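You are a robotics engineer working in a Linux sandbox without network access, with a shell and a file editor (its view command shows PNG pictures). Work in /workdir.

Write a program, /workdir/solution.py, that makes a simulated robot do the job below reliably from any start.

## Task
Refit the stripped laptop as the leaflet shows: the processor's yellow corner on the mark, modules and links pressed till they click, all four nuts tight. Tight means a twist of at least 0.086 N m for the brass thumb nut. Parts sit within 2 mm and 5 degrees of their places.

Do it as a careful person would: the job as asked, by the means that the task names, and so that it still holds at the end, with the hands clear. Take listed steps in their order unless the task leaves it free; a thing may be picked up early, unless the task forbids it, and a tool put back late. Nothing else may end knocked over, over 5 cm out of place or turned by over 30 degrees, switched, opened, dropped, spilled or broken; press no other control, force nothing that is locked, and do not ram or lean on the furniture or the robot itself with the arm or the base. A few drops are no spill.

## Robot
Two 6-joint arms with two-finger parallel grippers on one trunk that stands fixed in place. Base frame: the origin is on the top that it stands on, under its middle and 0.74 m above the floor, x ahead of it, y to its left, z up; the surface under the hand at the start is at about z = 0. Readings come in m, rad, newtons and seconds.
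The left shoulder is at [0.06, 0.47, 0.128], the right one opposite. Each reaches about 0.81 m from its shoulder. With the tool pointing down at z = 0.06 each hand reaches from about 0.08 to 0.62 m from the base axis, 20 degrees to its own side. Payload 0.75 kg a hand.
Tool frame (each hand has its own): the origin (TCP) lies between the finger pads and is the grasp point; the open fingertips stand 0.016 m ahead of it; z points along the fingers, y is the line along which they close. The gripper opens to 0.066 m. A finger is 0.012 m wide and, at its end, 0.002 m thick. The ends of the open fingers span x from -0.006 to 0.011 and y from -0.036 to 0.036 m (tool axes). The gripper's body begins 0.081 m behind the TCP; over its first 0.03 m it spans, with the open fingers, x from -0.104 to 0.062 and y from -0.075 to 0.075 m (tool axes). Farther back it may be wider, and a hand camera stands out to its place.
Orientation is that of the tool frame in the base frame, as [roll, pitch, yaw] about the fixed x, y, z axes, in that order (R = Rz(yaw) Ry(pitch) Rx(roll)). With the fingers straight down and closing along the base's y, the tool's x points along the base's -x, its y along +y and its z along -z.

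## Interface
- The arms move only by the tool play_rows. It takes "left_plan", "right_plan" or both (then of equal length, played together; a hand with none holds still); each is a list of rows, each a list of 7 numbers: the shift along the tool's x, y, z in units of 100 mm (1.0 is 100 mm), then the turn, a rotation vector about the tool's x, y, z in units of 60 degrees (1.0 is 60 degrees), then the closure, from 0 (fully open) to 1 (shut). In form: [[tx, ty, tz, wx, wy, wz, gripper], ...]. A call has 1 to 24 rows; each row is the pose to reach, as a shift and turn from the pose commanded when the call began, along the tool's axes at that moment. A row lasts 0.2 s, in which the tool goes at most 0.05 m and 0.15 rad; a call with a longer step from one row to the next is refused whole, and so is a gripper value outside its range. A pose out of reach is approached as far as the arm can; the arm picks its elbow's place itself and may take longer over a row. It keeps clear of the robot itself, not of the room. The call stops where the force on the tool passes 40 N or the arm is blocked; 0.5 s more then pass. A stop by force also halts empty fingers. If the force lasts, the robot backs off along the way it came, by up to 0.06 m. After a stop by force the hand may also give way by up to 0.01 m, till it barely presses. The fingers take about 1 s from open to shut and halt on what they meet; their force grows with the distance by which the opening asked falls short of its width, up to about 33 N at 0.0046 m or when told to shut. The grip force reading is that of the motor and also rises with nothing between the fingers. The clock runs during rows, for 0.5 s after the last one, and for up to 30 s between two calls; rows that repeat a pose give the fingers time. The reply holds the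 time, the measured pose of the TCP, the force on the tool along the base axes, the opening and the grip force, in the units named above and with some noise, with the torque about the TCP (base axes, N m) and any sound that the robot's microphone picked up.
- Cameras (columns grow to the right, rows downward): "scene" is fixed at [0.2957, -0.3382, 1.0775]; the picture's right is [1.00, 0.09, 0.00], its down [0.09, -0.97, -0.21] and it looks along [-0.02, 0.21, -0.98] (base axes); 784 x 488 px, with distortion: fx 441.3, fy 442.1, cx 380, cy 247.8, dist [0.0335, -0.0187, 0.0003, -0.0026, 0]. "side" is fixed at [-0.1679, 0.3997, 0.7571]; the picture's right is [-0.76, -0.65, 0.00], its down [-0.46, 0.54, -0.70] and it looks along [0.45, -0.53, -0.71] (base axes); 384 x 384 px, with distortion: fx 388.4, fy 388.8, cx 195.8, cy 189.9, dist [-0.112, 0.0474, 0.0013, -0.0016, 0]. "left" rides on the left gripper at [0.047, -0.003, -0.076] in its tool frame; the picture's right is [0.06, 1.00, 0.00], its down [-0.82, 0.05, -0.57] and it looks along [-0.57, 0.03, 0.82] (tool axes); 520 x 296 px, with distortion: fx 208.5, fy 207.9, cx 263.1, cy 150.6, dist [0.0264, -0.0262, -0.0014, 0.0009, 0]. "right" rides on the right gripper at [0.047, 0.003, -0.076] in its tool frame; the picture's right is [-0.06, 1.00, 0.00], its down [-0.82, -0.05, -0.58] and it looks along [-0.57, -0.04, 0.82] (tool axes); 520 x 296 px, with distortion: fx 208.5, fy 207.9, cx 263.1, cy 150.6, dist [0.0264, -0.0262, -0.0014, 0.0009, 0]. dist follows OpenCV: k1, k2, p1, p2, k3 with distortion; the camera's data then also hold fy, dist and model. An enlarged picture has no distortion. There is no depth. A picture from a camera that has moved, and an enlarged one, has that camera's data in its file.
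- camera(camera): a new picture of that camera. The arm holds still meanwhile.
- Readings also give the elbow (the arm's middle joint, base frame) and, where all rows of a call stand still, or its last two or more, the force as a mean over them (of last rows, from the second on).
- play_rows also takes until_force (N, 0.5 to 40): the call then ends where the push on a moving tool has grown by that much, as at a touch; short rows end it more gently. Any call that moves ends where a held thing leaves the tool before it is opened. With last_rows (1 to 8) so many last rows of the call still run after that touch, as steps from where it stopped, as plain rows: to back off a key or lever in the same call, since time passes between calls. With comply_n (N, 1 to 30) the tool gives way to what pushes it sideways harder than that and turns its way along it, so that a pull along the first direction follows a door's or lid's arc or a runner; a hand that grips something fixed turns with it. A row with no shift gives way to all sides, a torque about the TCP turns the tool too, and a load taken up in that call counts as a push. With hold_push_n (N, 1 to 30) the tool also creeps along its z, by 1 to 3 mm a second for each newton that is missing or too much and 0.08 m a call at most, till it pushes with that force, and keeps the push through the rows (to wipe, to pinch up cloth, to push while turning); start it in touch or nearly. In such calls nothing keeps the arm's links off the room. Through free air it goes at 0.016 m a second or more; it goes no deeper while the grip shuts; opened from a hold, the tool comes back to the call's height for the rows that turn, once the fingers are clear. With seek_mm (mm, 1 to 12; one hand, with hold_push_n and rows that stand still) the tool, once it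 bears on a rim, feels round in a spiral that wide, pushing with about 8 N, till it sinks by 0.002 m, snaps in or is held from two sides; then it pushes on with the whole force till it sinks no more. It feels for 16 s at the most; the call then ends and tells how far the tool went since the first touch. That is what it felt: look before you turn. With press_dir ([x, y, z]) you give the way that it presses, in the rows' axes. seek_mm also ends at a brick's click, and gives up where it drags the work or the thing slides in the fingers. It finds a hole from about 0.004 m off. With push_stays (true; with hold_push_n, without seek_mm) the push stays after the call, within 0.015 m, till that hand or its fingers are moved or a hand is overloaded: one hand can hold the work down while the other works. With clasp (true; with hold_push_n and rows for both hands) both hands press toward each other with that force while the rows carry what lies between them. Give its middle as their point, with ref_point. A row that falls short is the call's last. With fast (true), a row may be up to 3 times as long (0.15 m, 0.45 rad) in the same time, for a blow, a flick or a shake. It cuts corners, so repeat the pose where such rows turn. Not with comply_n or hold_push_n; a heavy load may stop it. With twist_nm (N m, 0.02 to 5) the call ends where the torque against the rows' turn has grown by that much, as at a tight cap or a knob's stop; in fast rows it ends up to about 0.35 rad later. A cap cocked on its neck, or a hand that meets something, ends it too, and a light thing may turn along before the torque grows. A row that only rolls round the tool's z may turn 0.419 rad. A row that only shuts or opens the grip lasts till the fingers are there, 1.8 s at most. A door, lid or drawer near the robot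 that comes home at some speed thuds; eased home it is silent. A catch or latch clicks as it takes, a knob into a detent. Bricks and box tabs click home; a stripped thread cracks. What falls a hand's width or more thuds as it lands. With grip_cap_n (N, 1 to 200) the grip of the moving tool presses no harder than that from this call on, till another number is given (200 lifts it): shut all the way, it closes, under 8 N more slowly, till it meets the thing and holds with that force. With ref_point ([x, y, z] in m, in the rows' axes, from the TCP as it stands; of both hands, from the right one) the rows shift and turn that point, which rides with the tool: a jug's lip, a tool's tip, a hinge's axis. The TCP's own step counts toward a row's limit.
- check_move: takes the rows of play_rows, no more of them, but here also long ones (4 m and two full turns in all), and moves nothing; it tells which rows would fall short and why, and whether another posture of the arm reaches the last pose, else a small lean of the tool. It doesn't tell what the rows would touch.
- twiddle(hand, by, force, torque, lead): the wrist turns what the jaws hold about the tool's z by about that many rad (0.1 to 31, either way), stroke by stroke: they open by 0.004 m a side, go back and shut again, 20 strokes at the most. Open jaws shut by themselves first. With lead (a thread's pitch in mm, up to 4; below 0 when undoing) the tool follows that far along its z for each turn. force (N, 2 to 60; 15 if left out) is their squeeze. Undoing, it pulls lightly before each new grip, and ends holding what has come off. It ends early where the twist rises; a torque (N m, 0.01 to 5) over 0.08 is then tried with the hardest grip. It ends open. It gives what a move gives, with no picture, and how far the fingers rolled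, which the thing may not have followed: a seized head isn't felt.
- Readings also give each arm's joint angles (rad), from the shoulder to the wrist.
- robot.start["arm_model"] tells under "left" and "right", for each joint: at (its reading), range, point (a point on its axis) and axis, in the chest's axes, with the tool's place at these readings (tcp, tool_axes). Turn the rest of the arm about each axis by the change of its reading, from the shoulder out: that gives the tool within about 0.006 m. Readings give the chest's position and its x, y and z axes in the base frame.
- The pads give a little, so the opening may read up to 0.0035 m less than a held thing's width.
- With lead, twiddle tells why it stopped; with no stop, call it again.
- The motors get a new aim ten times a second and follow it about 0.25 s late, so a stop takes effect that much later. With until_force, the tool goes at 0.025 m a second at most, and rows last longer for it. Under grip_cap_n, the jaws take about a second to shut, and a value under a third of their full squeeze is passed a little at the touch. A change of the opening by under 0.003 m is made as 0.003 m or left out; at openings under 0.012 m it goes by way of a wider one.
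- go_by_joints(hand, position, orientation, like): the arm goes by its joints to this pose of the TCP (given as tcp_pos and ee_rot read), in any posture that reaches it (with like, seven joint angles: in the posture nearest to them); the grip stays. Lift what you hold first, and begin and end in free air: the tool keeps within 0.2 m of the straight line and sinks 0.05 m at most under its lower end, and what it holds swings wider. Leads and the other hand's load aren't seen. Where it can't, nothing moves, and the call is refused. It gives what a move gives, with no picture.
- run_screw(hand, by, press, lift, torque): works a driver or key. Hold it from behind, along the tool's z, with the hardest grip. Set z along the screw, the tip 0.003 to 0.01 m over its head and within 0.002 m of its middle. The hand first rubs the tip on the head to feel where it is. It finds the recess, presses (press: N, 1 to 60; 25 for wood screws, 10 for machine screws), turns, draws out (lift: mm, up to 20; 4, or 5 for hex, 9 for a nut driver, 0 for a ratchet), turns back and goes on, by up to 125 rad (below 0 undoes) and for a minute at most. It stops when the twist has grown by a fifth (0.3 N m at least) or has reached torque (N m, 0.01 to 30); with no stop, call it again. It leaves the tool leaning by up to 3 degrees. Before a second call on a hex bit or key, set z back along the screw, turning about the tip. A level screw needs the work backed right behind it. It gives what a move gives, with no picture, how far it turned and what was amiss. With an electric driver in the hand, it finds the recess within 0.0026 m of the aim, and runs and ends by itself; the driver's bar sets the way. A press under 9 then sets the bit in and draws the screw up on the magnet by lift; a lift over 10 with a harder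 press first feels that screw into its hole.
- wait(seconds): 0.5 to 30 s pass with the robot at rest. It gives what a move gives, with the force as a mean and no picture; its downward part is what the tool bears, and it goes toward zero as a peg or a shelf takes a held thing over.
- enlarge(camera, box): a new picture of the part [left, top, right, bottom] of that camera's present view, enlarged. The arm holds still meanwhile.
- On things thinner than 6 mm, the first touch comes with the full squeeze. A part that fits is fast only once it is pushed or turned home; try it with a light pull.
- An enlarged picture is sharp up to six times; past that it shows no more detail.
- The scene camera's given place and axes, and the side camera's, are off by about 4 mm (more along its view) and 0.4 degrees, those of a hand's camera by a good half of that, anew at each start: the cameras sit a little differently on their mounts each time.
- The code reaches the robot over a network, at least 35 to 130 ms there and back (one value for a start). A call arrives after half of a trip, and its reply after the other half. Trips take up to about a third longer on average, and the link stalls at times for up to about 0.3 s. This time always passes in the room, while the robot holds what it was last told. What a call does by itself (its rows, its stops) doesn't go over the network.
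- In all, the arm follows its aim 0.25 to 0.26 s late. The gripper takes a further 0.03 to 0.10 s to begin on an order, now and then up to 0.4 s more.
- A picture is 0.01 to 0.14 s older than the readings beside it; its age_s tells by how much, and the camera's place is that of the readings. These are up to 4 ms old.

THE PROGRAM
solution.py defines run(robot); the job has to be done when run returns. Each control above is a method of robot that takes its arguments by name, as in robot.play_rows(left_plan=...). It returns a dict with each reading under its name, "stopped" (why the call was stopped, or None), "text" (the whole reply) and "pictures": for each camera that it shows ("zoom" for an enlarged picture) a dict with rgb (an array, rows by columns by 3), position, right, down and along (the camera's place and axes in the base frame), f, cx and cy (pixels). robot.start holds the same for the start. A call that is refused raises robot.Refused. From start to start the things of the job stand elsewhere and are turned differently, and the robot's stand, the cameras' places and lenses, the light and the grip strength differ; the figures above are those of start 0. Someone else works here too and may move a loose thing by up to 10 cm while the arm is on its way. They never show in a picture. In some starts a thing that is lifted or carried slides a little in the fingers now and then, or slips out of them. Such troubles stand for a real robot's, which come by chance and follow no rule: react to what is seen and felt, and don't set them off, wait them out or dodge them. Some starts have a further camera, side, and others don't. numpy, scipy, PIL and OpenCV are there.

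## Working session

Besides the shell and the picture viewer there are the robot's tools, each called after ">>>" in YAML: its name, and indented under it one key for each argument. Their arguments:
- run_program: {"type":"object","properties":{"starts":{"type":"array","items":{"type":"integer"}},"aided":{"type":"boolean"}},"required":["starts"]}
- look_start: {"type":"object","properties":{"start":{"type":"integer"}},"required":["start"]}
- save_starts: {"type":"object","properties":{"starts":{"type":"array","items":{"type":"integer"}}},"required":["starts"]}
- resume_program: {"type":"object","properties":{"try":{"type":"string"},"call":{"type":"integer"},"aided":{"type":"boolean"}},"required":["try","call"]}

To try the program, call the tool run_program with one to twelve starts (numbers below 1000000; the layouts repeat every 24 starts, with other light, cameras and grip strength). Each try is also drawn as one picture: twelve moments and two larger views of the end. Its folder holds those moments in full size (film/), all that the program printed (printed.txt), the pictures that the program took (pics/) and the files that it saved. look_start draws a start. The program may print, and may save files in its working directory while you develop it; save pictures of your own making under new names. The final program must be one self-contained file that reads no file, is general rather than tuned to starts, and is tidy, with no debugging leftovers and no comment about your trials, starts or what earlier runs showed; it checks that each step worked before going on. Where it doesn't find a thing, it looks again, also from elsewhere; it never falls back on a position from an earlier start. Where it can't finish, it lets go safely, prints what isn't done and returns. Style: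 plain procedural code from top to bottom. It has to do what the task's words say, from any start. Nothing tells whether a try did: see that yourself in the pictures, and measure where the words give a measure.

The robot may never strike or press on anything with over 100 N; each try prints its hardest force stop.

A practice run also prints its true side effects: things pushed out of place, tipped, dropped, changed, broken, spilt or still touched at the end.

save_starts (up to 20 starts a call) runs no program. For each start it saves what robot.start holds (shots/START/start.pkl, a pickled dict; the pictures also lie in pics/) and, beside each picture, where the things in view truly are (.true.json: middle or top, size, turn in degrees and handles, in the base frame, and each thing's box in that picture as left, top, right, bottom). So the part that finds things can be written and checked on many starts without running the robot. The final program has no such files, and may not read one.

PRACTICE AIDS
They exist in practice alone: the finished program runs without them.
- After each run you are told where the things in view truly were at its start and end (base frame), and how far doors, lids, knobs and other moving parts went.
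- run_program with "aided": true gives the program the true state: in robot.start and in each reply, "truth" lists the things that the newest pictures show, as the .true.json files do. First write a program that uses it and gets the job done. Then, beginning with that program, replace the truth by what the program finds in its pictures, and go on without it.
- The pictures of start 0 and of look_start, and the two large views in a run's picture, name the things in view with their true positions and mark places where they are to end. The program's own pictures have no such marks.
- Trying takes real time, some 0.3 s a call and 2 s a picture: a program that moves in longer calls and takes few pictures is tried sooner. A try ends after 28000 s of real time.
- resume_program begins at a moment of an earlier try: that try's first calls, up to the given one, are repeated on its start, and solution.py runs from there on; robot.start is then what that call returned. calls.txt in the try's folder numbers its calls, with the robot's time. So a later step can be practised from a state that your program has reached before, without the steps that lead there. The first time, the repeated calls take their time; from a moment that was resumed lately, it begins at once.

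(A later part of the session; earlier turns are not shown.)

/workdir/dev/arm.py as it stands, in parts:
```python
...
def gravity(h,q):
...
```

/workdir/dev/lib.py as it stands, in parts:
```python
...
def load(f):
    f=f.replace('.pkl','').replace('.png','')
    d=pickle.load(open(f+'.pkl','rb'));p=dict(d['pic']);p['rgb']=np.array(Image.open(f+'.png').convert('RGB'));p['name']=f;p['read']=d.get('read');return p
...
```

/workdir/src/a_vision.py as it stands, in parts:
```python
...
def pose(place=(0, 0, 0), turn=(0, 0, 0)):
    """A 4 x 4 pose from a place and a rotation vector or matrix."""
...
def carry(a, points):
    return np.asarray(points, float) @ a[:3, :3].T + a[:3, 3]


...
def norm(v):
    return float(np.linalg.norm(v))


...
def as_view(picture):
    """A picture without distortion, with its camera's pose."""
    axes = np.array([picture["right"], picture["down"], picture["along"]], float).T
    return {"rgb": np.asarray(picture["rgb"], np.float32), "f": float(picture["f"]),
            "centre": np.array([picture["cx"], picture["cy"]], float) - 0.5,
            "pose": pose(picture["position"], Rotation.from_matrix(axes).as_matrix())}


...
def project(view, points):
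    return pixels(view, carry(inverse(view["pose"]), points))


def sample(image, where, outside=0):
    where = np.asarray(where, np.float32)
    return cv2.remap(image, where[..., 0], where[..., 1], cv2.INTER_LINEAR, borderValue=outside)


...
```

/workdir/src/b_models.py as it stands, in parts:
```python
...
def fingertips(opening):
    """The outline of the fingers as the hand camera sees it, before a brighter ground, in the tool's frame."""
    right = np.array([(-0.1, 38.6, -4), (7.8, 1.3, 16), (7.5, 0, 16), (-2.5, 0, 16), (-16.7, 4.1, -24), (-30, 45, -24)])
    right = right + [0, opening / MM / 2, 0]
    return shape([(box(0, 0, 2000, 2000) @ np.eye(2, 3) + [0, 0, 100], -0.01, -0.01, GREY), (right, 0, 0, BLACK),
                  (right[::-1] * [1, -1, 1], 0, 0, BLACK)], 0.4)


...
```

```bash
cd /workdir && cat dev/lib0.py && cat dev/arm.py && cat dev/lib.py && cat dev/t13.py && cat dev/e5.py && cat tab.py
```

```text
import numpy as np, pickle
from PIL import Image
from scipy.spatial.transform import Rotation as Rot
np.set_printoptions(precision=4,suppress=True,linewidth=160)
S={}
def rd(r,h):
    return np.array(r[h+'_tcp_pos'],float),Rot.from_euler('xyz',r[h+'_ee_rot']).as_matrix()
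def init(robot):
    S['r']=robot.start; S['robot']=robot
    for h in('left','right'):
        S[h]=list(rd(robot.start,h)); S[h+'g']=0.0
def down(yaw,pitch=0):
    # yaw: direction (deg) of the tool's -x in the base; pitch: lean of the fingers toward that direction
    return Rot.from_euler('z',yaw,degrees=True).as_matrix()@Rot.from_euler('y',-pitch,degrees=True).as_matrix()@np.diag([-1.,1,-1])
def move(h,p,R,g=None,step=0.04,hold=1,**kw):
    if g is None: g=S[h+'g']
    S[h+'g']=g
    p=np.array(p,float)
    p0,R0=S[h]
    d=R0.T@(p-p0); w=Rot.from_matrix(R0.T@R).as_rotvec()
    n=int(max(1,np.ceil(np.linalg.norm(d)/step),np.ceil(np.linalg.norm(w)/0.13)))
    if n+hold>24:
        move(h,(p0+p)/2,R0@Rot.from_rotvec(w/2).as_matrix(),g,step,0); return move(h,p,R,g,step,hold,**kw)
    rows=[[*(d*min(1,(i+1)/n)*10),*(w*min(1,(i+1)/n)/(np.pi/3)),g] for i in range(n+hold)]
    r=S['robot'].play_rows(**{h+'_plan':[[float(x) for x in q] for q in rows]},**kw)
    S['r']=r; S[h]=[p,R]
    pm,Rm=rd(r,h)
    if r['stopped'] or np.linalg.norm(pm-p)>0.02: print(h,'off',r['stopped'],(pm-p)*1e3)
    return r
def save(name,r,key):
    p=r['pictures'][key]
    Image.fromarray(p['rgb']).save(name+'.png')
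    d={k:v for k,v in r.items() if k!='pictures'}; d['pic']={k:v for k,v in p.items() if k!='rgb'}
    pickle.dump(d,open(name+'.pkl','wb'))
def cam(name,c):
    r=S['robot'].camera(camera=c); save(name,r,c); return r
def zoom(name,c,box):
    r=S['robot'].enlarge(camera=c,box=[int(b) for b in box]); save(name,r,'zoom'); return r
CAMT=np.array([0.047,0,-0.076])
def view(h,target,dist,yaw,tilt,up=20):
    # camera looks at the target from dist, 'tilt' deg off the vertical toward yaw; the target sits 'up' deg above the axis
    R=down(yaw,tilt+up-34.8)
    d=Rot.from_euler('z',yaw,degrees=True).apply([np.sin(np.radians(tilt)),0,-np.cos(np.radians(tilt))])
    c=np.array(target)-d*dist
    return move(h,c-R@CAMT,R)
def tiles(name,c,x0,y0,x1,y1,nx,ny,ov=8):
    for j in range(ny):
        for i in range(nx):
            a=x0+(x1-x0)*i/nx;b=y0+(y1-y0)*j/ny
            zoom(f'{name}_{j}{i}',c,[max(0,a-ov),max(0,b-ov),a+(x1-x0)/nx+ov,b+(y1-y0)/ny+ov])
def Rz(a): return Rot.from_euler('z',a).as_matrix()
def Ry(a): return Rot.from_euler('y',a).as_matrix()
SH={'left':np.array([0.06,0.47,0.1281]),'right':np.array([0.06,-0.47,0.1281])}
L1=np.hypot(0.0595,0.3);A0=np.arctan2(0.0595,0.3)
def ik(h,p,R):
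    W=p-0.1998*R[:,2]-SH[h];q1=np.arctan2(W[1],W[0]);r=np.hypot(W[0],W[1])
    c=(W@W-L1**2-0.09)/(0.6*L1)
    if abs(c)>1: return None
    g=np.arccos(c);q3=g+A0;q2=np.arctan2(r,W[2])-np.arctan2(0.3*np.sin(g),L1+0.3*c)-A0
    M=(Rz(q1)@Ry(q2+q3)).T@R
    return np.array([q1,q2,q3,np.arctan2(M[1,2],M[0,2]),np.arccos(M[2,2]),np.arctan2(M[2,1],-M[2,0])])
def fk(h,q):
    A=Rz(q[0])@Ry(q[1]);B=A@Ry(q[2]);R=B@Rz(q[3])@Ry(q[4])@Rz(q[5])
    return SH[h]+A@[0.0595,0,0.3]+B[:,2]*0.3+R[:,2]*0.1998,R
def okq(q):
    return q is not None and q[1]<1.15 and q[2]>0.5 and q[2]<2.9 and 0.3<q[4]<2.1 and abs(q[5])<2.9 and abs(q[3])<2
def viewpose(target,dist,yaw,tilt,up=20):
    R=down(yaw,tilt+up-34.8)
    d=Rot.from_euler('z',yaw,degrees=True).apply([np.sin(np.radians(tilt)),0,-np.cos(np.radians(tilt))])
    return np.array(target)-d*dist-R@CAMT,R
def jmove(h,q,g=None,hold=1,**kw):
    if g is None: g=S[h+'g']
    S[h+'g']=g
    p0,R0=S[h];q0=ik(h,p0,R0)
    n=1
    while True:
        P=[fk(h,q0+(q-q0)*i/n) for i in range(n+1)]
        if all(np.linalg.norm(a[0]-b[0])<0.045 and Rot.from_matrix(a[1].T@b[1]).magnitude()<0.14 for a,b in zip(P,P[1:])): break
        n+=1
    P=P[1:]+[P[-1]]*hold
    while P:
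        C,P=P[:24],P[24:]
        p0,R0=S[h]
        rows=[[float(x) for x in [*(R0.T@(p-p0)*10),*(Rot.from_matrix(R0.T@R).as_rotvec()/(np.pi/3)),g]] for p,R in C]
        r=S['robot'].play_rows(**{h+'_plan':rows},**kw);S['r']=r;S[h]=list(C[-1])
    qm=ik(h,*rd(r,h))
    S.setdefault('log',[]).append((h,q0,q,qm,{k:v for k,v in r.items() if k not in('pictures','truth')}))
    pickle.dump(S['log'],open('log.pkl','wb'))
    if qm is None or abs(qm-q).max()>0.06 or r["stopped"]: print("off",h,r["time"],r["stopped"],[k for k in r if "reach" in k])
    return r
def save(name,r,key):
    p=r['pictures'][key]
    Image.fromarray(p['rgb']).save(name+'.png')
    d={'pic':{k:v for k,v in p.items() if k!='rgb'},'read':{k:v for k,v in S['r'].items() if k!='pictures'},'nlog':len(S.get('log',[]))}
    pickle.dump(d,open(name+'.pkl','wb'))
def proj(c,X):
    d=np.array(X)-c['position'];return np.array([c['cx']+c['f']*(d@c['right'])/(d@c['along']),c['cy']+c['f']*(d@c['down'])/(d@c['along'])]).T
from t8 import *
from scipy.optimize import least_squares
SH={'left':np.array([0.06,0.47,0.1281]),'right':np.array([0.06,-0.47,0.1281])}
L1=np.hypot(0.0595,0.3);A0=np.arctan2(0.0595,0.3)
def Rz(a): return pose(turn=[0,0,a])
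def Ry(a): return pose(turn=[0,a,0])
def frames(h,q):
    a=pose(SH[h])@Rz(q[0]);b=a@Ry(q[1]);c=b@pose([.0595,0,.3])@Ry(q[2]);d=c@pose([0,0,.3])@Rz(q[3]);e=d@Ry(q[4]);f=e@Rz(q[5])@pose([0,0,.1998])
    return a,b,c,d,e,f
def fk(h,q): return frames(h,q)[-1]
def ik(h,T):
    p,R=T[:3,3],T[:3,:3]
    W=p-0.1998*R[:,2]-SH[h];q1=np.arctan2(W[1],W[0]);r=np.hypot(W[0],W[1])
    c=(W@W-L1**2-0.09)/(0.6*L1)
    if abs(c)>1: return None
    g=np.arccos(c);q3=g+A0;q2=np.arctan2(r,W[2])-np.arctan2(0.3*np.sin(g),L1+0.3*c)-A0
    M=(Rz(q1)@Ry(q2+q3))[:3,:3].T@R
    return np.array([q1,q2,q3,np.arctan2(M[1,2],M[0,2]),np.arccos(M[2,2]),np.arctan2(M[2,1],-M[2,0])])
AX=[2,1,1,2,1,2]
def gravity(h,q):
    F=frames(h,q)
    # rough ViperX masses
    M=[(1,F[1],[.02,0,.2],.79),(2,F[2],[0,0,.1],.32),(3,F[3],[0,0,-.05],.41),(4,F[4],[0,0,.04],.115),(5,F[5],[0.015,0,-.1],.6)]
    t=np.zeros(6)
    for j in range(6):
        for k,f,c,mm in M:
            if k>=j: t[j]+=np.cross(carry(f,c)-(F[j][:3,3]),[0,0,-9.81*mm])@F[j][:3,AX[j]]
    return t
if __name__=='__main__':
  out=pickle.load(open('wrist2.pkl','rb'))
  for st in(2,8,0):
    for h in('left','right'):
        O=[o for o in out if o['st']==st and o['h']==h]
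        for o in O:
            o['q']=ik(h,o['read']@inverse(o['C']));o['g']=gravity(h,o['q']);o['dir']=np.sign(o['log'][2]-o['log'][1])
            o['W']=np.linalg.cholesky(np.linalg.inv(np.linalg.inv(o['info'])*.2+np.diag([1e-4]*3+[3e-4]*3)**2)).T
        def res(x,raw=False):
            r=[]
            for o in O:
                dq=x[:6]+x[12:18]*o['g']+x[18:24]*o['dir']+x[24:30]*np.tanh(o['g']/.03)
                C=fk(h,o['q']+dq)@pose(x[6:9],x[9:12])@o['C'];L=pose(x[30:33],x[33:36])@o['L']
                if raw: 
                    Tt=o['true']@inverse(o['C']);Tm=inverse(pose(x[30:33],x[33:36]))@C@inverse(o['C']);r.append(np.r_[(Tt[:3,3]-Tm[:3,3])*1e3,np.degrees(turn_of(Tt@inverse(Tm)))])
                else: r.append(o['W']@gap(inverse(o['true'])@o['L'],inverse(C)@L))
            return np.array(r) if raw else np.r_[np.concatenate(r),x/sig]
        print(st,h,len(O))
        for name,on in(('off',[0,0,0,0]),('comp',[1,0,0,0]),('dir',[1,1,0,0]),('play',[1,0,1,0]),('all',[1,1,1,0]),('base',[1,1,1,1])):
            sig=np.r_[[.04]*6,[.003]*3,[.005]*3,[.02*on[0]+1e-7]*6,[.01*on[1]+1e-7]*6,[.01*on[2]+1e-7]*6,[.003*on[3]+1e-7]*6]
            r=least_squares(lambda y:res(y*sig),np.zeros(36));x=r.x*sig;R=res(x,True)
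            np.set_printoptions(precision=2,suppress=True,linewidth=200)
            print('  ',name,round(r.cost*2/len(O)/6,2),np.sqrt((R**2).mean(0)))
            if name=='all': print('     off',x[:6]*1e3,'mount',x[6:12]*1e3,'\n     comp',x[12:18]*1e3,'dir',x[18:24]*1e3,'play',x[24:30]*1e3)
import sys,glob,pickle,json
from PIL import Image
exec(''.join(open(f).read() for f in sorted(glob.glob('/workdir/src/[a-y]_*.py'))))
np.set_printoptions(precision=2,suppress=True,linewidth=200)
def load(f):
    f=f.replace('.pkl','').replace('.png','')
    d=pickle.load(open(f+'.pkl','rb'));p=dict(d['pic']);p['rgb']=np.array(Image.open(f+'.png').convert('RGB'));p['name']=f;p['read']=d.get('read');return p
def overlay(view,model,T,covers=(),sc=1,im=None):
    if im is None: im=cv2.resize(view['rgb'].clip(0,255).astype('u1'),None,fx=sc,fy=sc,interpolation=cv2.INTER_CUBIC)
    m=edge_matches(view,model,T,covers,3)
    if m is None: return im
    off,w,_=edge_terms(m,T,0.8)
    for p,ww,w0 in zip(m['spot'],w,m['weight']):
        cv2.circle(im,tuple(int(x) for x in ((p+.5)*sc-.5)*16),12,(0,255,0) if ww>0.4*w0 else (255,0,255),-1,cv2.LINE_AA,4)
    return im
def sheet(ims,n,f='/tmp/a.png',size=None):
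    if size: ims=[cv2.resize(i,None,fx=min(size[0]/i.shape[1],size[1]/i.shape[0]),fy=min(size[0]/i.shape[1],size[1]/i.shape[0]),interpolation=cv2.INTER_AREA) for i in ims]
    h=max(i.shape[0] for i in ims);w=max(i.shape[1] for i in ims);W=np.zeros((h*((len(ims)+n-1)//n),w*n,3),'u1')
    for k,i in enumerate(ims): W[k//n*h:k//n*h+i.shape[0],k%n*w:k%n*w+i.shape[1]]=i
    Image.fromarray(W).save(f)
from lib import *
import time
ims=[]
for h in('left','right'):
    for g in(0,0.3,0.6,0.9):
        p=load(f'/workdir/runs/009_start14/{h}_t{g}');v=as_view(p);T=pose(p['read'][h+'_tcp_pos'],Rotation.from_euler('xyz',p['read'][h+'_ee_rot']).as_matrix())
        t=time.time();m=fingertips(p['read'][h+'_opening']);F,sh,info=fit([v],m,T,[.003]*3+[.0001]*3,.006);print(h,g,round(sh,2),gap(T,F)*1e3,time.time()-t)
        im=overlay(v,m,F)
        for s in(-1,1):
            Q=project(v,carry(F,(FINGER_BULK+[0,p['read'][h+'_opening']/2,0])*[1,s,1]));cv2.polylines(im,[cv2.convexHull(Q.astype('i4'))],True,(255,0,0))
        ims.append(im)

for g in(0,0.3,0.6,0.9):
    p=load(f"/workdir/runs/009_start14/right_f{g}");v=as_view(p);im=p["rgb"].copy()
    F2=pose(p["read"][h+"_tcp_pos"],Rotation.from_euler("xyz",p["read"][h+"_ee_rot"]).as_matrix())@inverse(T)@F
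    for s in(-1,1): cv2.polylines(im,[cv2.convexHull(project(v,carry(F2,(FINGER_BULK+[0,p["read"][h+"_opening"]/2,0])*[1,s,1])).astype("i4"))],True,(255,0,0))
    ims.append(im)
sheet(ims,3)
def run(robot):
    init(robot)
    jmove('right',ik('right',np.array([0.3,-0.45,0.25]),down(0)))
    for k,yaw in enumerate((0,-90)):
        jmove('left',ik('left',np.array([0.33,0.12,0.12]),down(yaw)),0.0)
        p,R=viewpose([0.33,0.12,0.22],0.33,90,80,18)
        jmove('right',ik('right',p,R));zoom(f'g{k}','right',[110,0,410,171])
        c=robot.start['pictures']['side'];u=proj(c,[0.33,0.12,0.22]);zoom(f's{k}','side',[u[0]-90,u[1]-90,u[0]+90,u[1]+90])
    jmove('left',ik('left',np.array([0.3,0.45,0.25]),down(0)))
    for k,(t,d,yaw,tilt) in enumerate((([.58,-.24,.14],.36,60,80),([.58,-.1,.14],.42,30,70))):
        p,R=viewpose(t,d,yaw,tilt,5);jmove('right',ik('right',p,R));zoom(f'l{k}','right',[0,0,520,296])
    jmove('right',ik('right',np.array([0.3,-0.45,0.25]),down(0)))
    zoom('sc','scene',[0,0,784,488]);zoom('sd','side',[0,0,384,384])
import json,glob,collections,pickle
import numpy as np
D=collections.defaultdict(list)
for s in range(24):
    seen={}
    for f in glob.glob(f'shots/{s}/pics/*.true.json'):
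        for t in json.load(open(f))['things']:
            seen[(t['name'],tuple(t['centre']))]=t
    for k,t in seen.items(): D[t['name']].append((s,t))
for n,L in D.items():
    print(n,len(L),L[0][1]['size'], set(k for s,t in L for k in t)-{'name','centre','size','yaw','tilt','foot_top_z','box'})
    print('  ','; '.join(f"{s}:{t['centre'][0]*1000:.0f},{t['centre'][1]*1000:.0f},{t['centre'][2]*1000:.0f},{t['yaw']:.0f}"+(f",T{t['tilt']}" if t['tilt'] else '') for s,t in L))
```

View /workdir/start0/pics/000_scene.png

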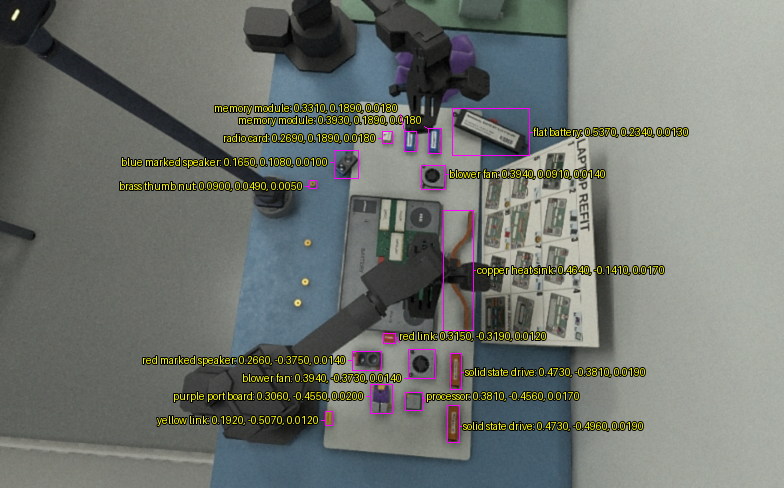

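```bash
cd /workdir && ls runs/009_start14 runs/009_start14/pics | head -80; ls runs/008_start0 | head -100; cat start0/pics/000_scene.json; ls shots/0 shots/0/pics; python -c "
import pickle
s=pickle.load(open('shots/0/start.pkl','rb'))
for k,v in s.items():
    print(k, (str(v)[:300]))
"
```

```text
runs/009_start14:
calls.txt
film
film.png
left_f0.3.pkl
left_f0.3.png
left_f0.6.pkl
left_f0.6.png
left_f0.9.pkl
left_f0.9.png
left_f0.pkl
left_f0.png
left_f1.0.pkl
left_f1.0.png
left_t0.3.pkl
left_t0.3.png
left_t0.6.pkl
left_t0.6.png
left_t0.9.pkl
left_t0.9.png
left_t0.pkl
left_t0.png
left_t1.0.pkl
left_t1.0.png
log.pkl
pics
printed.txt
right_f0.3.pkl
right_f0.3.png
right_f0.6.pkl
right_f0.6.png
right_f0.9.pkl
right_f0.9.png
right_f0.pkl
right_f0.png
right_f1.0.pkl
right_f1.0.png
right_t0.3.pkl
right_t0.3.png
right_t0.6.pkl
right_t0.6.png
right_t0.9.pkl
right_t0.9.png
right_t0.pkl
right_t0.png
right_t1.0.pkl
right_t1.0.png
side0.pkl
side0.png
side1.pkl
side1.png
side2.pkl
side2.png
side3.pkl
side3.png
side4.pkl
side4.png
solution.py
x0.pkl
x0.png
x1.pkl
x1.png
x2.pkl
x2.png
x3.pkl
x3.png
x4.pkl
x4.png
x5.pkl
x5.png
x6.pkl
x6.png
x7.pkl
x7.png
x8.pkl
x8.png
x9.pkl
x9.png

runs/009_start14/pics:
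calls.txt
film
film.png
left00.pkl
left00.png
left00w.pkl
left00w.png
left01.pkl
left01.png
left01w.pkl
left01w.png
left02.pkl
left02.png
left02w.pkl
left02w.png
left03.pkl
left03.png
left03w.pkl
left03w.png
left04.pkl
left04.png
left04w.pkl
left04w.png
left05.pkl
left05.png
left05w.pkl
left05w.png
left06.pkl
left06.png
left06w.pkl
left06w.png
left07.pkl
left07.png
left07w.pkl
left07w.png
left08.pkl
left08.png
left08w.pkl
left08w.png
left09.pkl
left09.png
left09w.pkl
left09w.png
left10.pkl
left10.png
left10w.pkl
left10w.png
left11.pkl
left11.png
left11w.pkl
left11w.png
left12.pkl
left12.png
left12w.pkl
left12w.png
left13.pkl
left13.png
left13w.pkl
left13w.png
left14.pkl
left14.png
left14w.pkl
left14w.png
left15.pkl
left15.png
left15w.pkl
left15w.png
left16.pkl
left16.png
left16w.pkl
left16w.png
left17.pkl
left17.png
left17w.pkl
left17w.png
log.pkl
pics
printed.txt
right00.pkl
right00.png
right00w.pkl
right00w.png
right01.pkl
right01.png
right01w.pkl
right01w.png
right02.pkl
right02.png
right02w.pkl
right02w.png
right03.pkl
right03.png
right03w.pkl
right03w.png
right04.pkl
right04.png
right04w.pkl
right04w.png
right05.pkl
right05.png
{"position": [0.2957, -0.3382, 1.0775], "right": [0.9961, 0.0884, 0.0], "down": [0.0864, -0.973, -0.2138], "along": [-0.0189, 0.213, -0.9769], "f": 441.3, "cx": 380.0, "cy": 247.8, "fy": 442.1, "dist": [0.0335, -0.0187, 0.0003, -0.0026, 0], "model": "radial", "age_s": 0.075}shots/0:
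pics
start.pkl

shots/0/pics:
000_left.json
000_left.png
000_left.true.json
000_right.json
000_right.png
000_right.true.json
000_scene.json
000_scene.png
000_scene.true.json
000_side.json
000_side.png
000_side.true.json
stopped None
text time: 0.0
left_tcp_pos: [0.3327, 0.1171, 0.2637]
left_ee_rot: [3.128, -0.009, 3.136]
left_force: [-0.6, -0.3, -0.2]
left_moment: [0.0, -0.03, -0.04]
left_opening: 0.066
left_finger_force: 0.0
left_joint angles: [0.913, 0.349, 0.0, 0.972, 0.0, 1.836, 0.908]
left_elbow: [0.157, 0.3439, 0.3901]
right_t
time 0.0
left_tcp_pos [0.3327, 0.1171, 0.2637]
left_ee_rot [3.128, -0.009, 3.136]
left_force [-0.6, -0.3, -0.2]
left_moment [0.0, -0.03, -0.04]
left_opening 0.066
left_finger_force 0.0
left_joint angles [0.913, 0.349, 0.0, 0.972, 0.0, 1.836, 0.908]
left_elbow [0.157, 0.3439, 0.3901]
right_tcp_pos [0.3586, -0.2129, 0.2188]
right_ee_rot [-3.133, -0.012, -3.136]
right_force [0.5, -0.7, -0.6]
right_moment [0.0, -0.04, -0.02]
right_opening 0.066
right_finger_force 0.0
right_joint angles [0.71, 0.127, 0.0, 1.442, 0.002, 1.588, 0.705]
right_elbow [0.1341, -0.407, 0.4178]
chest position [-0.0, 0.0001, 0.1282]
chest axes [[1.0, 0.0, 0.0], [0.0, 1.0, 0.0], [0.0, 0.0, 1.0]]
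pictures {'scene': {'position': array([ 0.2957, -0.3382,  1.0775]), 'right': array([0.9961, 0.0884, 0.    ]), 'down': array([ 0.0864, -0.973 , -0.2138]), 'along': array([-0.0189,  0.213 , -0.9769]), 'f': 441.3, 'cx': 380.0, 'cy': 247.8, 'fy': 442.1, 'dist': array([ 0.0335, -0.0187,  0.0003, -0.0026,  0.    ]
arm_model {'left': {'at': [0.91316, 0.34959, 0.0, 0.9718, -0.00052, 1.83678, 0.90687], 'range': [[-3.05433, 3.05433], [-1.81514, 1.22173], [0.0, 0.0], [0.03491, 3.10669], [-3.05433, 3.05433], [-1.8326, 2.19911], [-3.05433, 3.05433]], 'point': [[0.06, 0.47, -0.048], [0.06, 0.47, 0.0], [0.06, 0.47, 0.0], [0.157
```

```bash
cd /workdir/dev && python t13.py && cat t8.py && cat ../runs/009_start14/solution.py | tail -30; cat ../shots/0/pics/000_scene.true.json | head -c 1500; python -c "
import pickle
s=pickle.load(open('../shots/0/start.pkl','rb'))
print(s['arm_model']['left'])"
```

```text
left 0 0.79 [-0.74 -0.7   1.77 -0.01  0.    0.01] 0.13334918022155762
left 0.3 0.68 [-0.73 -0.56  2.01 -0.    0.    0.  ] 0.1282963752746582
left 0.6 0.67 [-0.8  -0.63  2.48 -0.01  0.    0.01] 0.1313643455505371
left 0.9 0.75 [-1.25 -0.59  2.84  0.01 -0.01 -0.02] 0.13743114471435547
right 0 0.73 [ 1.57  3.22 -0.6  -0.02  0.01  0.03] 0.11794161796569824
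right 0.3 0.61 [ 1.54  3.42 -0.3  -0.02  0.    0.02] 0.12959575653076172
right 0.6 0.6 [ 1.7   3.47  0.5  -0.01 -0.    0.  ] 0.12687420845031738
right 0.9 0.64 [ 1.28  3.43 -0.23 -0.01  0.01  0.  ] 0.13575029373168945
from ba import *
import pickle,time
exec(open('lib0.py').read().split('def save')[0].split('def rd')[0])
def tool(p,h): return pose(p['read'][h+'_tcp_pos'],Rotation.from_euler('xyz',p['read'][h+'_ee_rot']).as_matrix())
H=np.array([[-4,-1,17.5],[9,-1,17.5],[9,3,17.5],[-4,3,17.5],[-22,-1,-35],[22,-1,-35],[23,26,-22],[27,29,-36],[-22,26,-35],[30,-1,-60],[30,40,-60],[-22,-1,-60],[-22,40,-60]])*1e-3
def wview(p,h):
    v=as_view(p);C=inverse(tool(p,h))@v['pose'];op=p['read'][h+'_opening']
    v['blind']=[carry(inverse(C),(H+[0,op/2,0])*[1,s,1]) for s in(-1,1)];v['C']=C
    return v
if __name__=='__main__':
  m=shape(laptop(),2.0);out=[]
  for st,sh in((2,0),(8,-0.05),(0,-0.1)):
    L=pose([0.305,-0.041+sh,0],[0,0,-np.pi/2]);log=pickle.load(open(f'/workdir/runs/008_start{st}/log.pkl','rb'))
    for h in('left','right'):
        ims=[]
        for k in range(22):
            try: p=load(f'/workdir/runs/008_start{st}/{h}{k:02d}w')
            except Exception as e: continue
            v=wview(p,h);best=None
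            # search over camera rotations
            for a in(-4,0,4):
                for b in(-4,0,4):
                    G=v['pose']@pose(turn=np.radians([a,b,0]))@inverse(v['pose'])@L
                    r=fit([v],m,G,[.02,.02,.02,.1,.1,.1],0.016)
                    if best is None or r[1]>best[1]: best=r
                    if best[1]>0.8:break
                if best[1]>0.8:break
            Ct=L@inverse(best[0])@v['pose'];e=gap(v['pose'],Ct)
            out.append(dict(st=st,h=h,k=k,true=Ct,read=v['pose'],C=v['C'],share=best[1],info=best[2],L=L,log=log[p['nlog']-1]))
            print(st,h,k,round(best[1],2),((Ct[:3,3]-v['pose'][:3,3])*1e3).round(1),np.degrees(v['pose'][:3,:3]@e[3:]).round(2))
            ims.append(overlay(v,m,best[0],sc=1))
        if st==2 and h=='right': Image.fromarray(np.vstack([np.hstack(ims[i:i+3]) for i in range(0,12,3)])).save('/tmp/a.png')
  pickle.dump(out,open('wrist.pkl','wb'))
    Image.fromarray(p['rgb']).save(name+'.png')
    d={'pic':{k:v for k,v in p.items() if k!='rgb'},'read':{k:v for k,v in S['r'].items() if k!='pictures'},'nlog':len(S.get('log',[]))}
    pickle.dump(d,open(name+'.pkl','wb'))
def proj(c,X):
    d=np.array(X)-c['position'];return np.array([c['cx']+c['f']*(d@c['right'])/(d@c['along']),c['cy']+c['f']*(d@c['down'])/(d@c['along'])]).T
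def run(robot):
    init(robot)
    for h,sg in(('left',-1),('right',1)):
        q=ik(h,np.array([0.4,-0.5*sg,0.3]),down(0,45))
        for g in (0,0.3,0.6,0.9,1.0):
            r=jmove(h,q,g,hold=6);print(g,r[h+'_opening'],r[h+'_finger_force'],end='; ')
            zoom(f'{h}_f{g}',h,[0,0,520,296]);zoom(f'{h}_t{g}',h,[163,60,363,174])
    jmove('left',ik('left',np.array([0.32,0.05,0.2]),down(-90)),0.5)
    for k,(yaw,tilt) in enumerate(((90,75),(45,75),(135,80))):
        p,R=viewpose([0.32,0.05,0.215],0.19,yaw,tilt,15)
        jmove('right',ik('right',p,R),0.0);zoom(f'side{k}','right',[143,20,383,156])
    jmove('right',ik('right',np.array([0.3,-0.2,0.2]),down(90)))
    jmove('left',ik('left',np.array([0.32,0.05,0.2]),down(0)),0.5)
    p,R=viewpose([0.32,0.05,0.215],0.19,90,75,15)
    jmove('right',ik('right',p,R),0.0);zoom(f'side3','right',[143,20,383,156]);zoom(f'side4','right',[0,0,520,296])
    jmove('right',ik('right',np.array([0.3,-0.3,0.25]),down(0)))
    jmove('left',ik('left',np.array([0.3,0.3,0.25]),down(0)),0)
    k=0
    for h,t,d,yaw,tilt in[('right',[.464,-.041,.017],.15,20,50),('right',[.464,-.041,.017],.15,70,55),('right',[.464,-.041,.017],.2,45,30),('right',[.48,-.13,.017],.16,80,60),('right',[.464,-.041,.017],.24,10,45),('right',[.48,-.13,.017],.16,0,45),
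                          ('left',[.474,.259,.015],.2,0,15),('left',[.474,.259,.015],.2,-60,45),('left',[.474,.259,.015],.2,-130,40),('left',[.474,.259,.015],.2,30,45)]:
        q=ik(h,*viewpose(t,d,yaw,tilt,15))
        if okq(q): jmove(h,q);zoom(f'x{k}',h,[163,35,363,149] if d<.2 else [113,0,413,170])
        else: print('skip',k)
        k+=1
        if k==6: jmove('right',ik('right',np.array([0.3,-0.3,0.25]),down(0)))
{"time_s": 0.0, "things": [{"name": "blower fan", "centre": [0.394, 0.091, 0.014], "size": [0.064, 0.059, 0.012], "yaw": -90.0, "tilt": 0, "foot_top_z": [0.008, 0.02], "box": [421, 165, 445, 189]}, {"name": "blue marked speaker", "centre": [0.165, 0.108, 0.01], "size": [0.043, 0.067, 0.012], "yaw": 143.0, "tilt": 10, "foot_top_z": [-0.002, 0.023], "box": [334, 150, 358, 178]}, {"name": "blower fan", "centre": [0.394, -0.373, 0.014], "size": [0.064, 0.059, 0.012], "yaw": -90.0, "tilt": 0, "foot_top_z": [0.008, 0.02], "box": [408, 349, 435, 378]}, {"name": "red marked speaker", "centre": [0.266, -0.375, 0.014], "size": [0.043, 0.067, 0.012], "yaw": 93.0, "tilt": 0, "foot_top_z": [0.008, 0.02], "box": [352, 351, 381, 370]}, {"name": "processor", "centre": [0.381, -0.456, 0.017], "size": [0.038, 0.038, 0.005], "yaw": -90.0, "tilt": 0, "foot_top_z": [0.015, 0.02], "box": [405, 392, 422, 410]}, {"name": "copper heat sink", "centre": [0.464, -0.141, 0.017], "size": [0.292, 0.069, 0.019], "yaw": -90.0, "tilt": 0, "foot_top_z": [0.008, 0.027], "box": [443, 210, 473, 330]}, {"name": "purple port board", "centre": [0.306, -0.455, 0.02], "size": [0.058, 0.052, 0.01], "yaw": -90.0, "tilt": 0, "foot_top_z": [0.015, 0.025], "box": [370, 384, 392, 413]}, {"name": "flat battery", "centre": [0.537, 0.234, 0.013], "size": [0.215, 0.063, 0.013], "yaw": -19.0, "tilt": 4, "foot_top_z":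 [-0.001, 0.027], "box": [452, 108, 529, 155]}, {"name": "memory module", "centre": [0.393, 0.189, 0.018], "size":{'at': [0.91316, 0.34959, 0.0, 0.9718, -0.00052, 1.83678, 0.90687], 'range': [[-3.05433, 3.05433], [-1.81514, 1.22173], [0.0, 0.0], [0.03491, 3.10669], [-3.05433, 3.05433], [-1.8326, 2.19911], [-3.05433, 3.05433]], 'point': [[0.06, 0.47, -0.048], [0.06, 0.47, 0.0], [0.06, 0.47, 0.0], [0.157, 0.3444, 0.2615], [0.2755, 0.191, 0.3109], [0.3347, 0.1143, 0.3356], [0.3337, 0.1157, 0.2309]], 'axis': [[0.0, 0.0, -1.0], [0.7915, 0.6112, 0.0], [0.0, 0.0, 0.0], [0.7915, 0.6112, 0.0], [-0.5923, 0.7669, -0.247], [0.7914, 0.6113, 0.0005], [0.0097, -0.0133, 0.9999]], 'slides': [False, False, False, False, False, False, False], 'tcp': [0.3328, 0.117, 0.1359], 'tool_axes': [[-0.9999, 0.0053, 0.009], [0.0054, 0.9999, 0.0133], [-0.0089, 0.0133, -0.9999]]}
```

View /tmp/a.png

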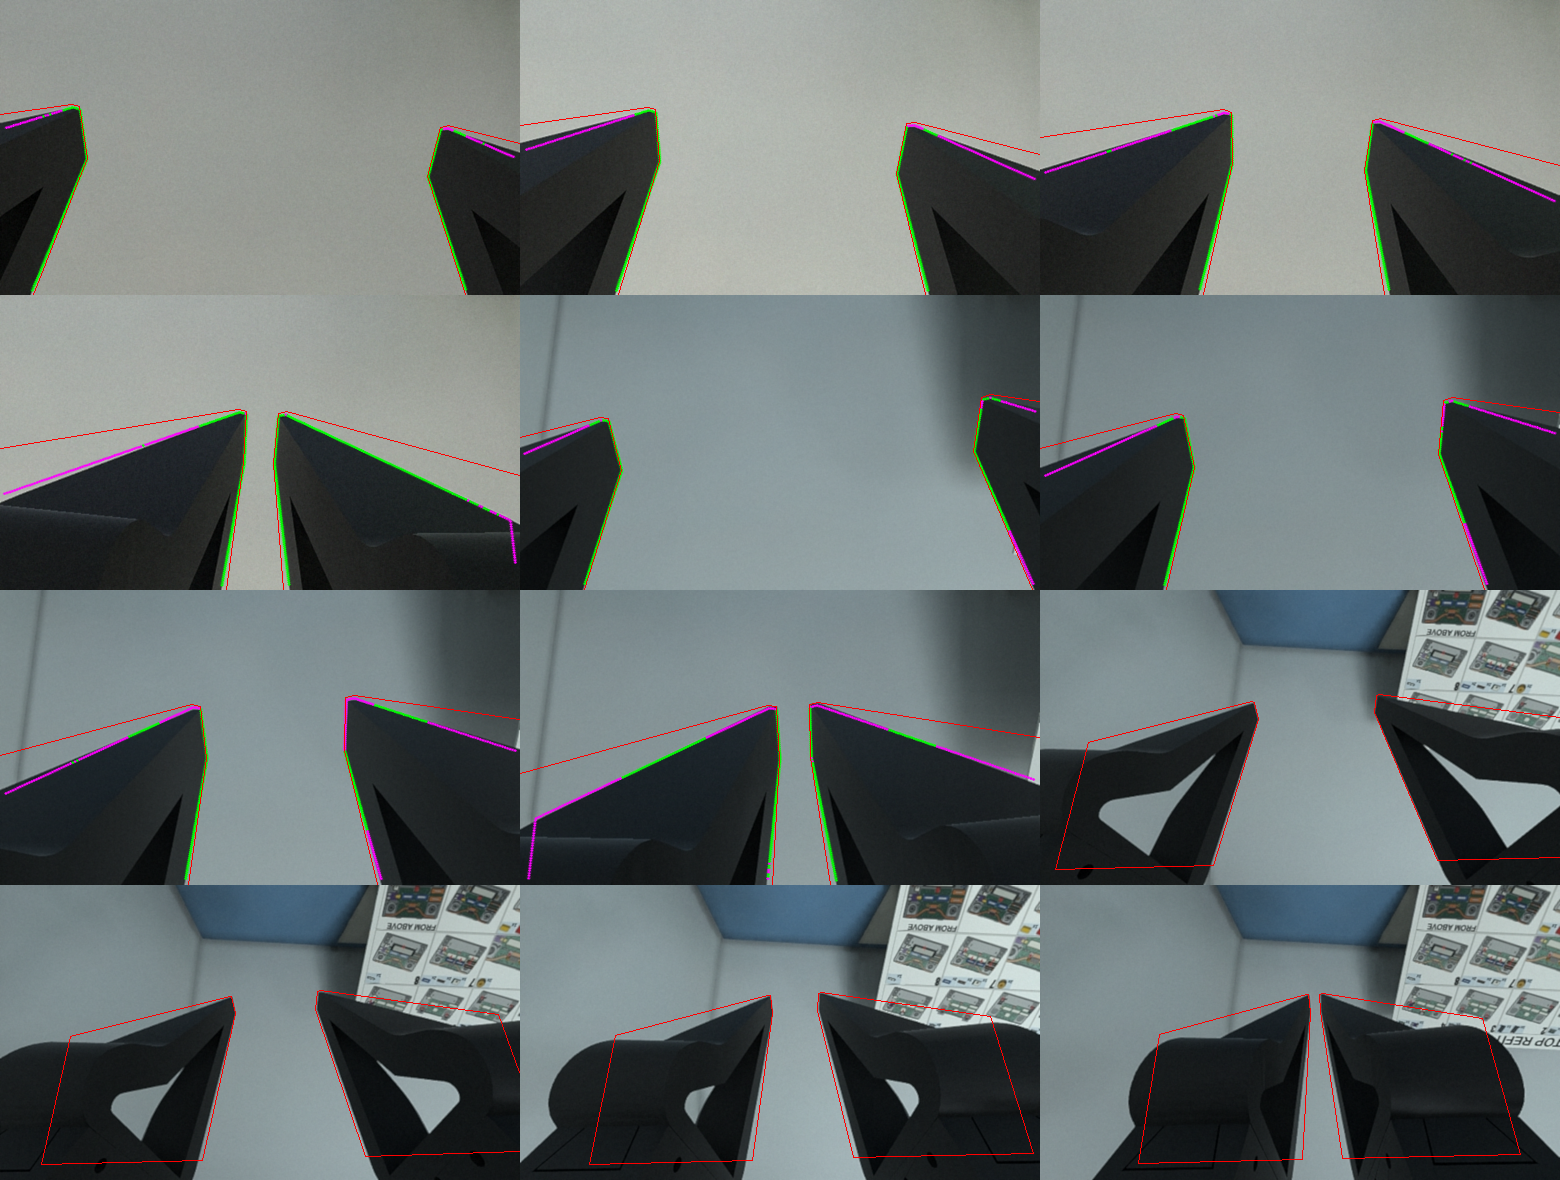

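```bash
cd /workdir/dev && cat > t14.py <<'EOF'
from lib import *
from scipy.optimize import least_squares
data=[]
for h in('left','right'):
    for g in(0,0.3,0.6,0.9):
        p=load(f'/workdir/runs/009_start14/{h}_t{g}');v=as_view(p);T=pose(p['read'][h+'_tcp_pos'],Rotation.from_euler('xyz',p['read'][h+'_ee_rot']).as_matrix())
        op=p['read'][h+'_opening'];m=fingertips(op);F,sh,info=fit([v],m,T,[.003]*3+[.0001]*3,.006)
        g_=cv2.GaussianBlur(v['rgb'].mean(2),(0,0),0.6)
        for s in(-1,1):
            P=(np.array([(-0.1,38.6,-4),(7.8,1.3,16),(7.5,0,16),(-2.5,0,16),(-16.7,4.1,-24)])*MM+[0,op/2,0])*[1,s,1]
            for k,(a,b,ts) in enumerate([(1,0,np.linspace(.03,.45,15)),(1,2,np.linspace(.35,.65,3)),(2,3,np.linspace(.1,.9,10)),(3,4,np.linspace(.05,.6,15))]):
                A,B=project(v,carry(F,P[[a,b]]));d=(B-A)/norm(B-A);n=np.array([-d[1],d[0]])
                for t in ts:
                    c=project(v,carry(F,P[a]+t*(P[b]-P[a])))
                    if not(8<c[0]<510 and 8<c[1]<285): continue
                    o=np.arange(-7,7.01,.25) if k!=1 else np.arange(-4,4.01,.25);pr=sample(g_,(c+o[:,None]*n)[None])[0]
                    dd=np.abs(np.gradient(pr));i=dd.argmax();w=dd[max(0,i-5):i+6]**2;e=(o[max(0,i-5):i+6]*w).sum()/w.sum()
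                    if dd[i]>3: data.append((h,v,T,op,s,a,b,c+e*n,k))
def res(x):
    Q=np.array([(x[0],x[1],-4),(x[2],x[3],16),(7.5,x[4],16),(x[5],x[4],16),(x[6],x[7],-24)])*MM
    r=[]
    for h,v,T,op,s,a,b,c,k in data:
        o=x[8:14] if h=='left' else x[14:20]
        F=T@pose(o[:3]*MM,o[3:]*1e-3);P=(Q+[0,op/2,0])*[1,s,1]
        A,B=project(v,carry(F,P[[a,b]]));d=(B-A)/norm(B-A);r.append((c-A)@[-d[1],d[0]])
    return np.r_[r,(x-x0)/sig]
x0=np.r_[-0.1,38.6,7.8,1.3,0,-2.5,-16.7,4.1,np.zeros(12)];sig=np.r_[10,10,1,1,1,1,3,3,[3,3,3,4,4,4]*2]
r=least_squares(res,x0,loss='soft_l1');print(r.x,np.sqrt((r.fun[:len(data)]**2).mean()))
for k in range(4):
    for h in('left','right'): print(k,h,[round(float(np.mean([e for e,d in zip(r.fun,data) if d[8]==k and d[0]==h and d[3]==op and d[4]==s]or[0])),2) for op in sorted(set(d[3] for d in data if d[0]==h)) for s in(-1,1)])
EOF
python t14.py
```

```text
[ 11.04  11.49   7.01   2.62  -0.03  -2.7  -17.33   4.1   -0.4   -0.6    1.67   1.5   -2.66   3.2    1.88   3.45  -0.48   1.35   2.87   2.75] 0.5157223991372778
0 left [-0.28, 0.83, 0.24, 0.25, 0.35, -0.46, 0.18, -0.13]
0 right [-0.06, -0.46, 0.21, -0.97, -1.0, 0.26, -0.56, 0.06]
1 left [-0.19, -0.34, -0.31, -0.22, -0.27, 0.04, 0.31, -0.44]
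1 right [-0.78, 1.25, -0.55, 1.28, 0.9, -0.22, 0.97, -0.58]
2 left [0.14, 0.13, 0.01, 0.21, -0.55, -0.11, 0.29, 0.33]
2 right [-0.32, -0.4, -0.73, -0.56, -0.23, -0.41, 1.15, 0.32]
3 left [-0.14, 0.02, -0.04, 0.1, -0.46, -0.5, 0.19, 0.04]
3 right [0.25, -0.01, -0.01, -0.31, -0.06, 0.3, 1.09, 0.98]
```

```bash
cd /workdir/dev && cat > t15.py <<'EOF'
from lib import *
from scipy.optimize import least_squares
exec(open('arm.py').read().split("if __name__")[0].replace('from t8 import *',''))
np.set_printoptions(precision=1,suppress=True,linewidth=200)
for st in(2,8,0):
    log=pickle.load(open(f'/workdir/runs/008_start{st}/log.pkl','rb'))
    for h in('left','right'):
        L=[l for l in log if l[0]==h and l[3] is not None and abs(l[2]-l[3]).max()<0.06]
        E=np.array([l[2]-l[3] for l in L]);D=np.array([l[2]-l[1] for l in L]);G=np.array([gravity(h,l[3]) for l in L])
        out=[]
        for j in range(6):
            k=abs(D[:,j])>0.04
            A=np.c_[np.sign(D[k,j]),-G[k,j],np.sign(D[k,j])*abs(G[k,j])]
            if j in(0,5,3): A=A[:,:1]
            c=np.linalg.lstsq(A,E[k,j],rcond=None)[0];out.append(f'{c*1e3} sd{(A@c-E[k,j]).std()*1e3:.1f}')
        print(st,h,len(L),' | '.join(out))
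print(G.min(0),G.max(0))
EOF
python t15.py; python - <<'EOF'
import json
print([t['name'] for t in json.load(open('/workdir/shots/0/pics/000_side.true.json'))['things']])
print(json.load(open('/workdir/shots/0/pics/000_side.true.json')).keys())
EOF
cat /workdir/runs/014_start14/calls.txt | head -5; ls -la --time-style=full-iso /workdir/runs/008_start*/{left00.png,right17w.png,log.pkl}
```

```text
2 left 26 [-0.4] sd4.1 | [-5.   2.   2.4] sd3.6 | [-24.6  -1.3   8.7] sd8.7 | [1.3] sd3.2 | [  3.4 -61.1  27.2] sd6.3 | [3.] sd3.3
['blower fan', 'blue marked speaker', 'blower fan', 'red marked speaker', 'processor', 'copper heat sink', 'purple port board', 'flat battery', 'memory module', 'solid state drive', 'memory module', 'solid state drive', 'radio card', 'yellow link', 'red link', 'brass thumb nut']
dict_keys(['time_s', 'things'])
1 1.4 s play_rows
2 3.6 s play_rows
3 8.1 s play_rows
4 8.2 s enlarge
5 8.4 s enlarge
-rw-r--r-- 1 agent agent 181937 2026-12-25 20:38:07.858829787 +0000 /workdir/runs/008_start0/left00.png
-rw-r--r-- 1 agent agent  95731 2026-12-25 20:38:52.442937559 +0000 /workdir/runs/008_start0/log.pkl
-rw-r--r-- 1 agent agent 234391 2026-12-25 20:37:45.554829787 +0000 /workdir/runs/008_start0/right17w.png
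-rw-r--r-- 1 agent agent 235064 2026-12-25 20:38:03.166829787 +0000 /workdir/runs/008_start2/left00.png
-rw-r--r-- 1 agent agent 110127 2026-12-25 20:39:14.219761230 +0000 /workdir/runs/008_start2/log.pkl
-rw-r--r-- 1 agent agent 175709 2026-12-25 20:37:43.102829787 +0000 /workdir/runs/008_start2/right17w.png
-rw-r--r-- 1 agent agent 231278 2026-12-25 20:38:09.930829787 +0000 /workdir/runs/008_start8/left00.png
-rw-r--r-- 1 agent agent 105013 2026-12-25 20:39:15.131681163 +0000 /workdir/runs/008_start8/log.pkl
-rw-r--r-- 1 agent agent 193549 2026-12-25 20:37:49.454829787 +0000 /workdir/runs/008_start8/right17w.pngTraceback (most recent call last):
  File "/workdir/dev/t15.py", line 12, in <module>
    k=abs(D[:,j])>0.04
          ~^^^^^
IndexError: too many indices for array: array is 1-dimensional, but 2 were indexed
```

```bash
cd /workdir && for r in 010 011 012 013; do echo == $r; ls runs/${r}_start14 | head; sed -n '/^def run/,$p' runs/${r}_start14/solution.py; done 2>&1 | head -150
```

```text
== 010
calls.txt
film
film.png
log.pkl
out.pkl
pics
printed.txt
solution.py
def run(robot):
    init(robot);out=[]
    def rec(tag,h,q,r):
        out.append((tag,h,r['time'],q.copy(),ik(h,*rd(r,h)),np.array(r[h+'_force']),np.array(r[h+'_moment'])))
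    jmove('right',ik('right',np.array([0.3,-0.35,0.25]),down(0)))
    h='left'
    for p in([0.33,0.10,0.09],[0.36,0.0,0.09]):
        q=ik(h,np.array(p),down(-60))
        rec('move',h,q,jmove(h,q))
        for t in(0.5,1,2,4,8): rec('wait',h,q,robot.wait(seconds=t))
        for step,n in((-.003,14),(.003,22),(-.003,16),(0.01,3),(-0.01,4)):
            for i in range(n):
                q=q+step*np.array([1,1,-1,1,1,1]);rec('step',h,q,jmove(h,q,hold=0))
            rec('wait',h,q,robot.wait(seconds=2))
    pickle.dump(out,open('out.pkl','wb'))
== 011
calls.txt
film
film.png
log.pkl
out.pkl
pics
printed.txt
solution.py
w1.pkl
w1.png
def run(robot):
    init(robot);t0=time.time()
    r=gbj('right',[0.3,-0.4,0.25],down(0));print([k for k in r if 'left' not in k])
    gbj('left',[0.3,0.2,0.15],down(-50));gbj('left',[0.3,0.2,0.15],down(-50));gbj('left',[0.3,0.2,0.145],down(-50))
    r=jmove('left',ik('left',np.array([0.3,0.2,0.145]),down(-50)));print((rd(r,'left')[0]-[0.3,0.2,0.145])*1e3)
    print(chk('left',[([0.1,0.05,0.15],down(-50)),([0.1,0.05,0.03],down(-50))])['text'])
    print(chk('left',[([0.3,0.1,0.15],down(-50))])['text'])
    out=[]
    for yaw in(-180,-135,-90,-45,0,45,90):
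        for x in np.arange(0.0,0.25,0.03):
            for y in np.arange(-0.09,0.25,0.03):
                p=np.array([x,y,0.02]);R=down(yaw)
                if not okq(ik('left',p,R)): continue
                if len(out)%1==0:
                    r=chk('left',[(np.array([.3,.2,.15]),down((yaw-50)/2)),(np.array([.3,.2,.15]),R),(p+[0,0,.08],R),(p,R)]) if 0 else chk('left',[(p+[0,0,.08],R),(p,R)])
                out.append((yaw,x,y,r['text']))
    pickle.dump(out,open('out.pkl','wb'));print(len(out),time.time()-t0)
    k=0
    for h,t,d,yaw,tilt,bx in[('left',[.351,-.008,.03],.13,-60,70,1),('left',[.351,-.008,.03],.13,-100,65,1),('left',[.235,.06,.03],.13,-100,70,1),('left',[.235,.06,.03],.13,-60,65,1),
           ('left',[.47,-.02,.02],.22,-60,62,0),('left',[.47,.05,.02],.16,-70,65,0),('left',[.47,.03,.02],.18,-20,55,0),('left',[.47,.05,.02],.18,-40,40,0),('left',[.474,.17,.02],.16,-10,60,0),('left',[.474,.33,.02],.16,0,60,0),('left',[.474,.259,.02],.26,0,30,0),('left',[.474,.259,.02],.26,-60,25,0),('left',[.55,.1,.1],.3,-70,65,2)]:
        q=ik(h,*viewpose(t,d,yaw,tilt,22))
        if q is not None and q[4]>-1.5 and abs(q[3])<2.9:
            p,R=fk(h,q)
            try: gbj(h,p+[0,0,.06],R);move(h,p,R);zoom(f'x{k}',h,[[163,10,363,124],[198,30,328,104],[0,0,520,296]][bx]);zoom(f'w{k}',h,[100,0,420,182]);move(h,p+[0,0,.08],R)
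            except robot.Refused as e: print('refused',k,e)
        else: print('skip',k,q)
        k+=1
== 012
calls.txt
film
film.png
log.pkl
out.pkl
pics
printed.txt
solution.py
def run(robot):
    init(robot);out=[]
    jmove('right',ik('right',np.array([0.3,-0.45,0.25]),down(0)));jmove('left',ik('left',np.array([0.3,0.2,0.15]),down(0)))
    for z,lean,ld,yaw in((.02,0,0,0),(.1,0,0,0),(.25,0,0,0),(.02,20,180,0),(.02,35,180,0),(.02,50,180,0),(.02,35,180,-170),(.02,50,180,-170),(.02,30,-90,-90),(.02,50,-90,-90),(.02,50,-120,-120),(.02,70,-120,-120)):
        s=f'z{z} lean{lean} dir{ld} yaw{yaw}: '
        R=Rot.from_rotvec(np.radians(lean)*np.array([np.sin(np.radians(ld)),-np.cos(np.radians(ld)),0])).as_matrix()@down(yaw)
        for y in(0.35,.25,.15,.1,.05,0,-.05):
            t=chk('left',[([.28,y,z],R),([-.1,y,z],R)])['text'];m=re.search(r'row (\d): ([^;]*); short by ([\d.]+)',t)
            if not m: s+=f' {y}:free';continue
            x=-.1+float(m[3]);q=ik('left',np.array([x,y,z]),R);out.append((z,lean,ld,yaw,y,x,q,t))
            s+=f' {y}:'+(f'{x:.3f}({np.degrees(q[0]):.0f},{np.degrees(q[1]):.0f})' if m[1]=='2' and q is not None else 'X')+('' if 'body' in m[2] else m[2][-9:])
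        print(s)
    pickle.dump(out,open('out.pkl','wb'))
== 013
calls.txt
film
film.png
log.pkl
pics
printed.txt
solution.py
def run(robot):
    init(robot);out=[]
    jmove('left',ik('left',np.array([0.3,0.45,0.25]),down(0)))
    for az in(-16,60):
      jmove('right',ik('right',SH['right']+Rz(np.radians(az))@[.3,0,0],down(az)))
      d=Rz(np.radians(az))@[1,0,0]
      for z in(.02,.08):
       for lean,ld in((0,0),(15,180),(30,180),(45,180),(60,180),(30,90),(20,0)):
        s=f'az{az} z{z} lean{lean} dir{ld}: ';ld+=az
        for yaw in(0,45,90,135,165):
            R=Rot.from_rotvec(np.radians(lean)*np.array([np.sin(np.radians(ld)),-np.cos(np.radians(ld)),0])).as_matrix()@down(yaw+az)
            b=np.r_[SH['right'][:2],z]
            t=chk('right',[(b+.3*d,R),(b+.05*d,R)])['text'];m=re.search(r'row (\d): ([^;]*); short by ([\d.]+)',t)
            if not m: s+=f' {yaw}:free';continue
            x=.05+float(m[3]);q=ik('right',b+x*d,R)
            s+=f' {yaw}:'+(f'{x:.3f}({np.degrees(q[2]):.0f},{np.degrees(q[4]):.0f})' if m[1]=='2' and q is not None else 'X')+('' if 'body' in m[2] else m[2][-9:])
        print(s)
```

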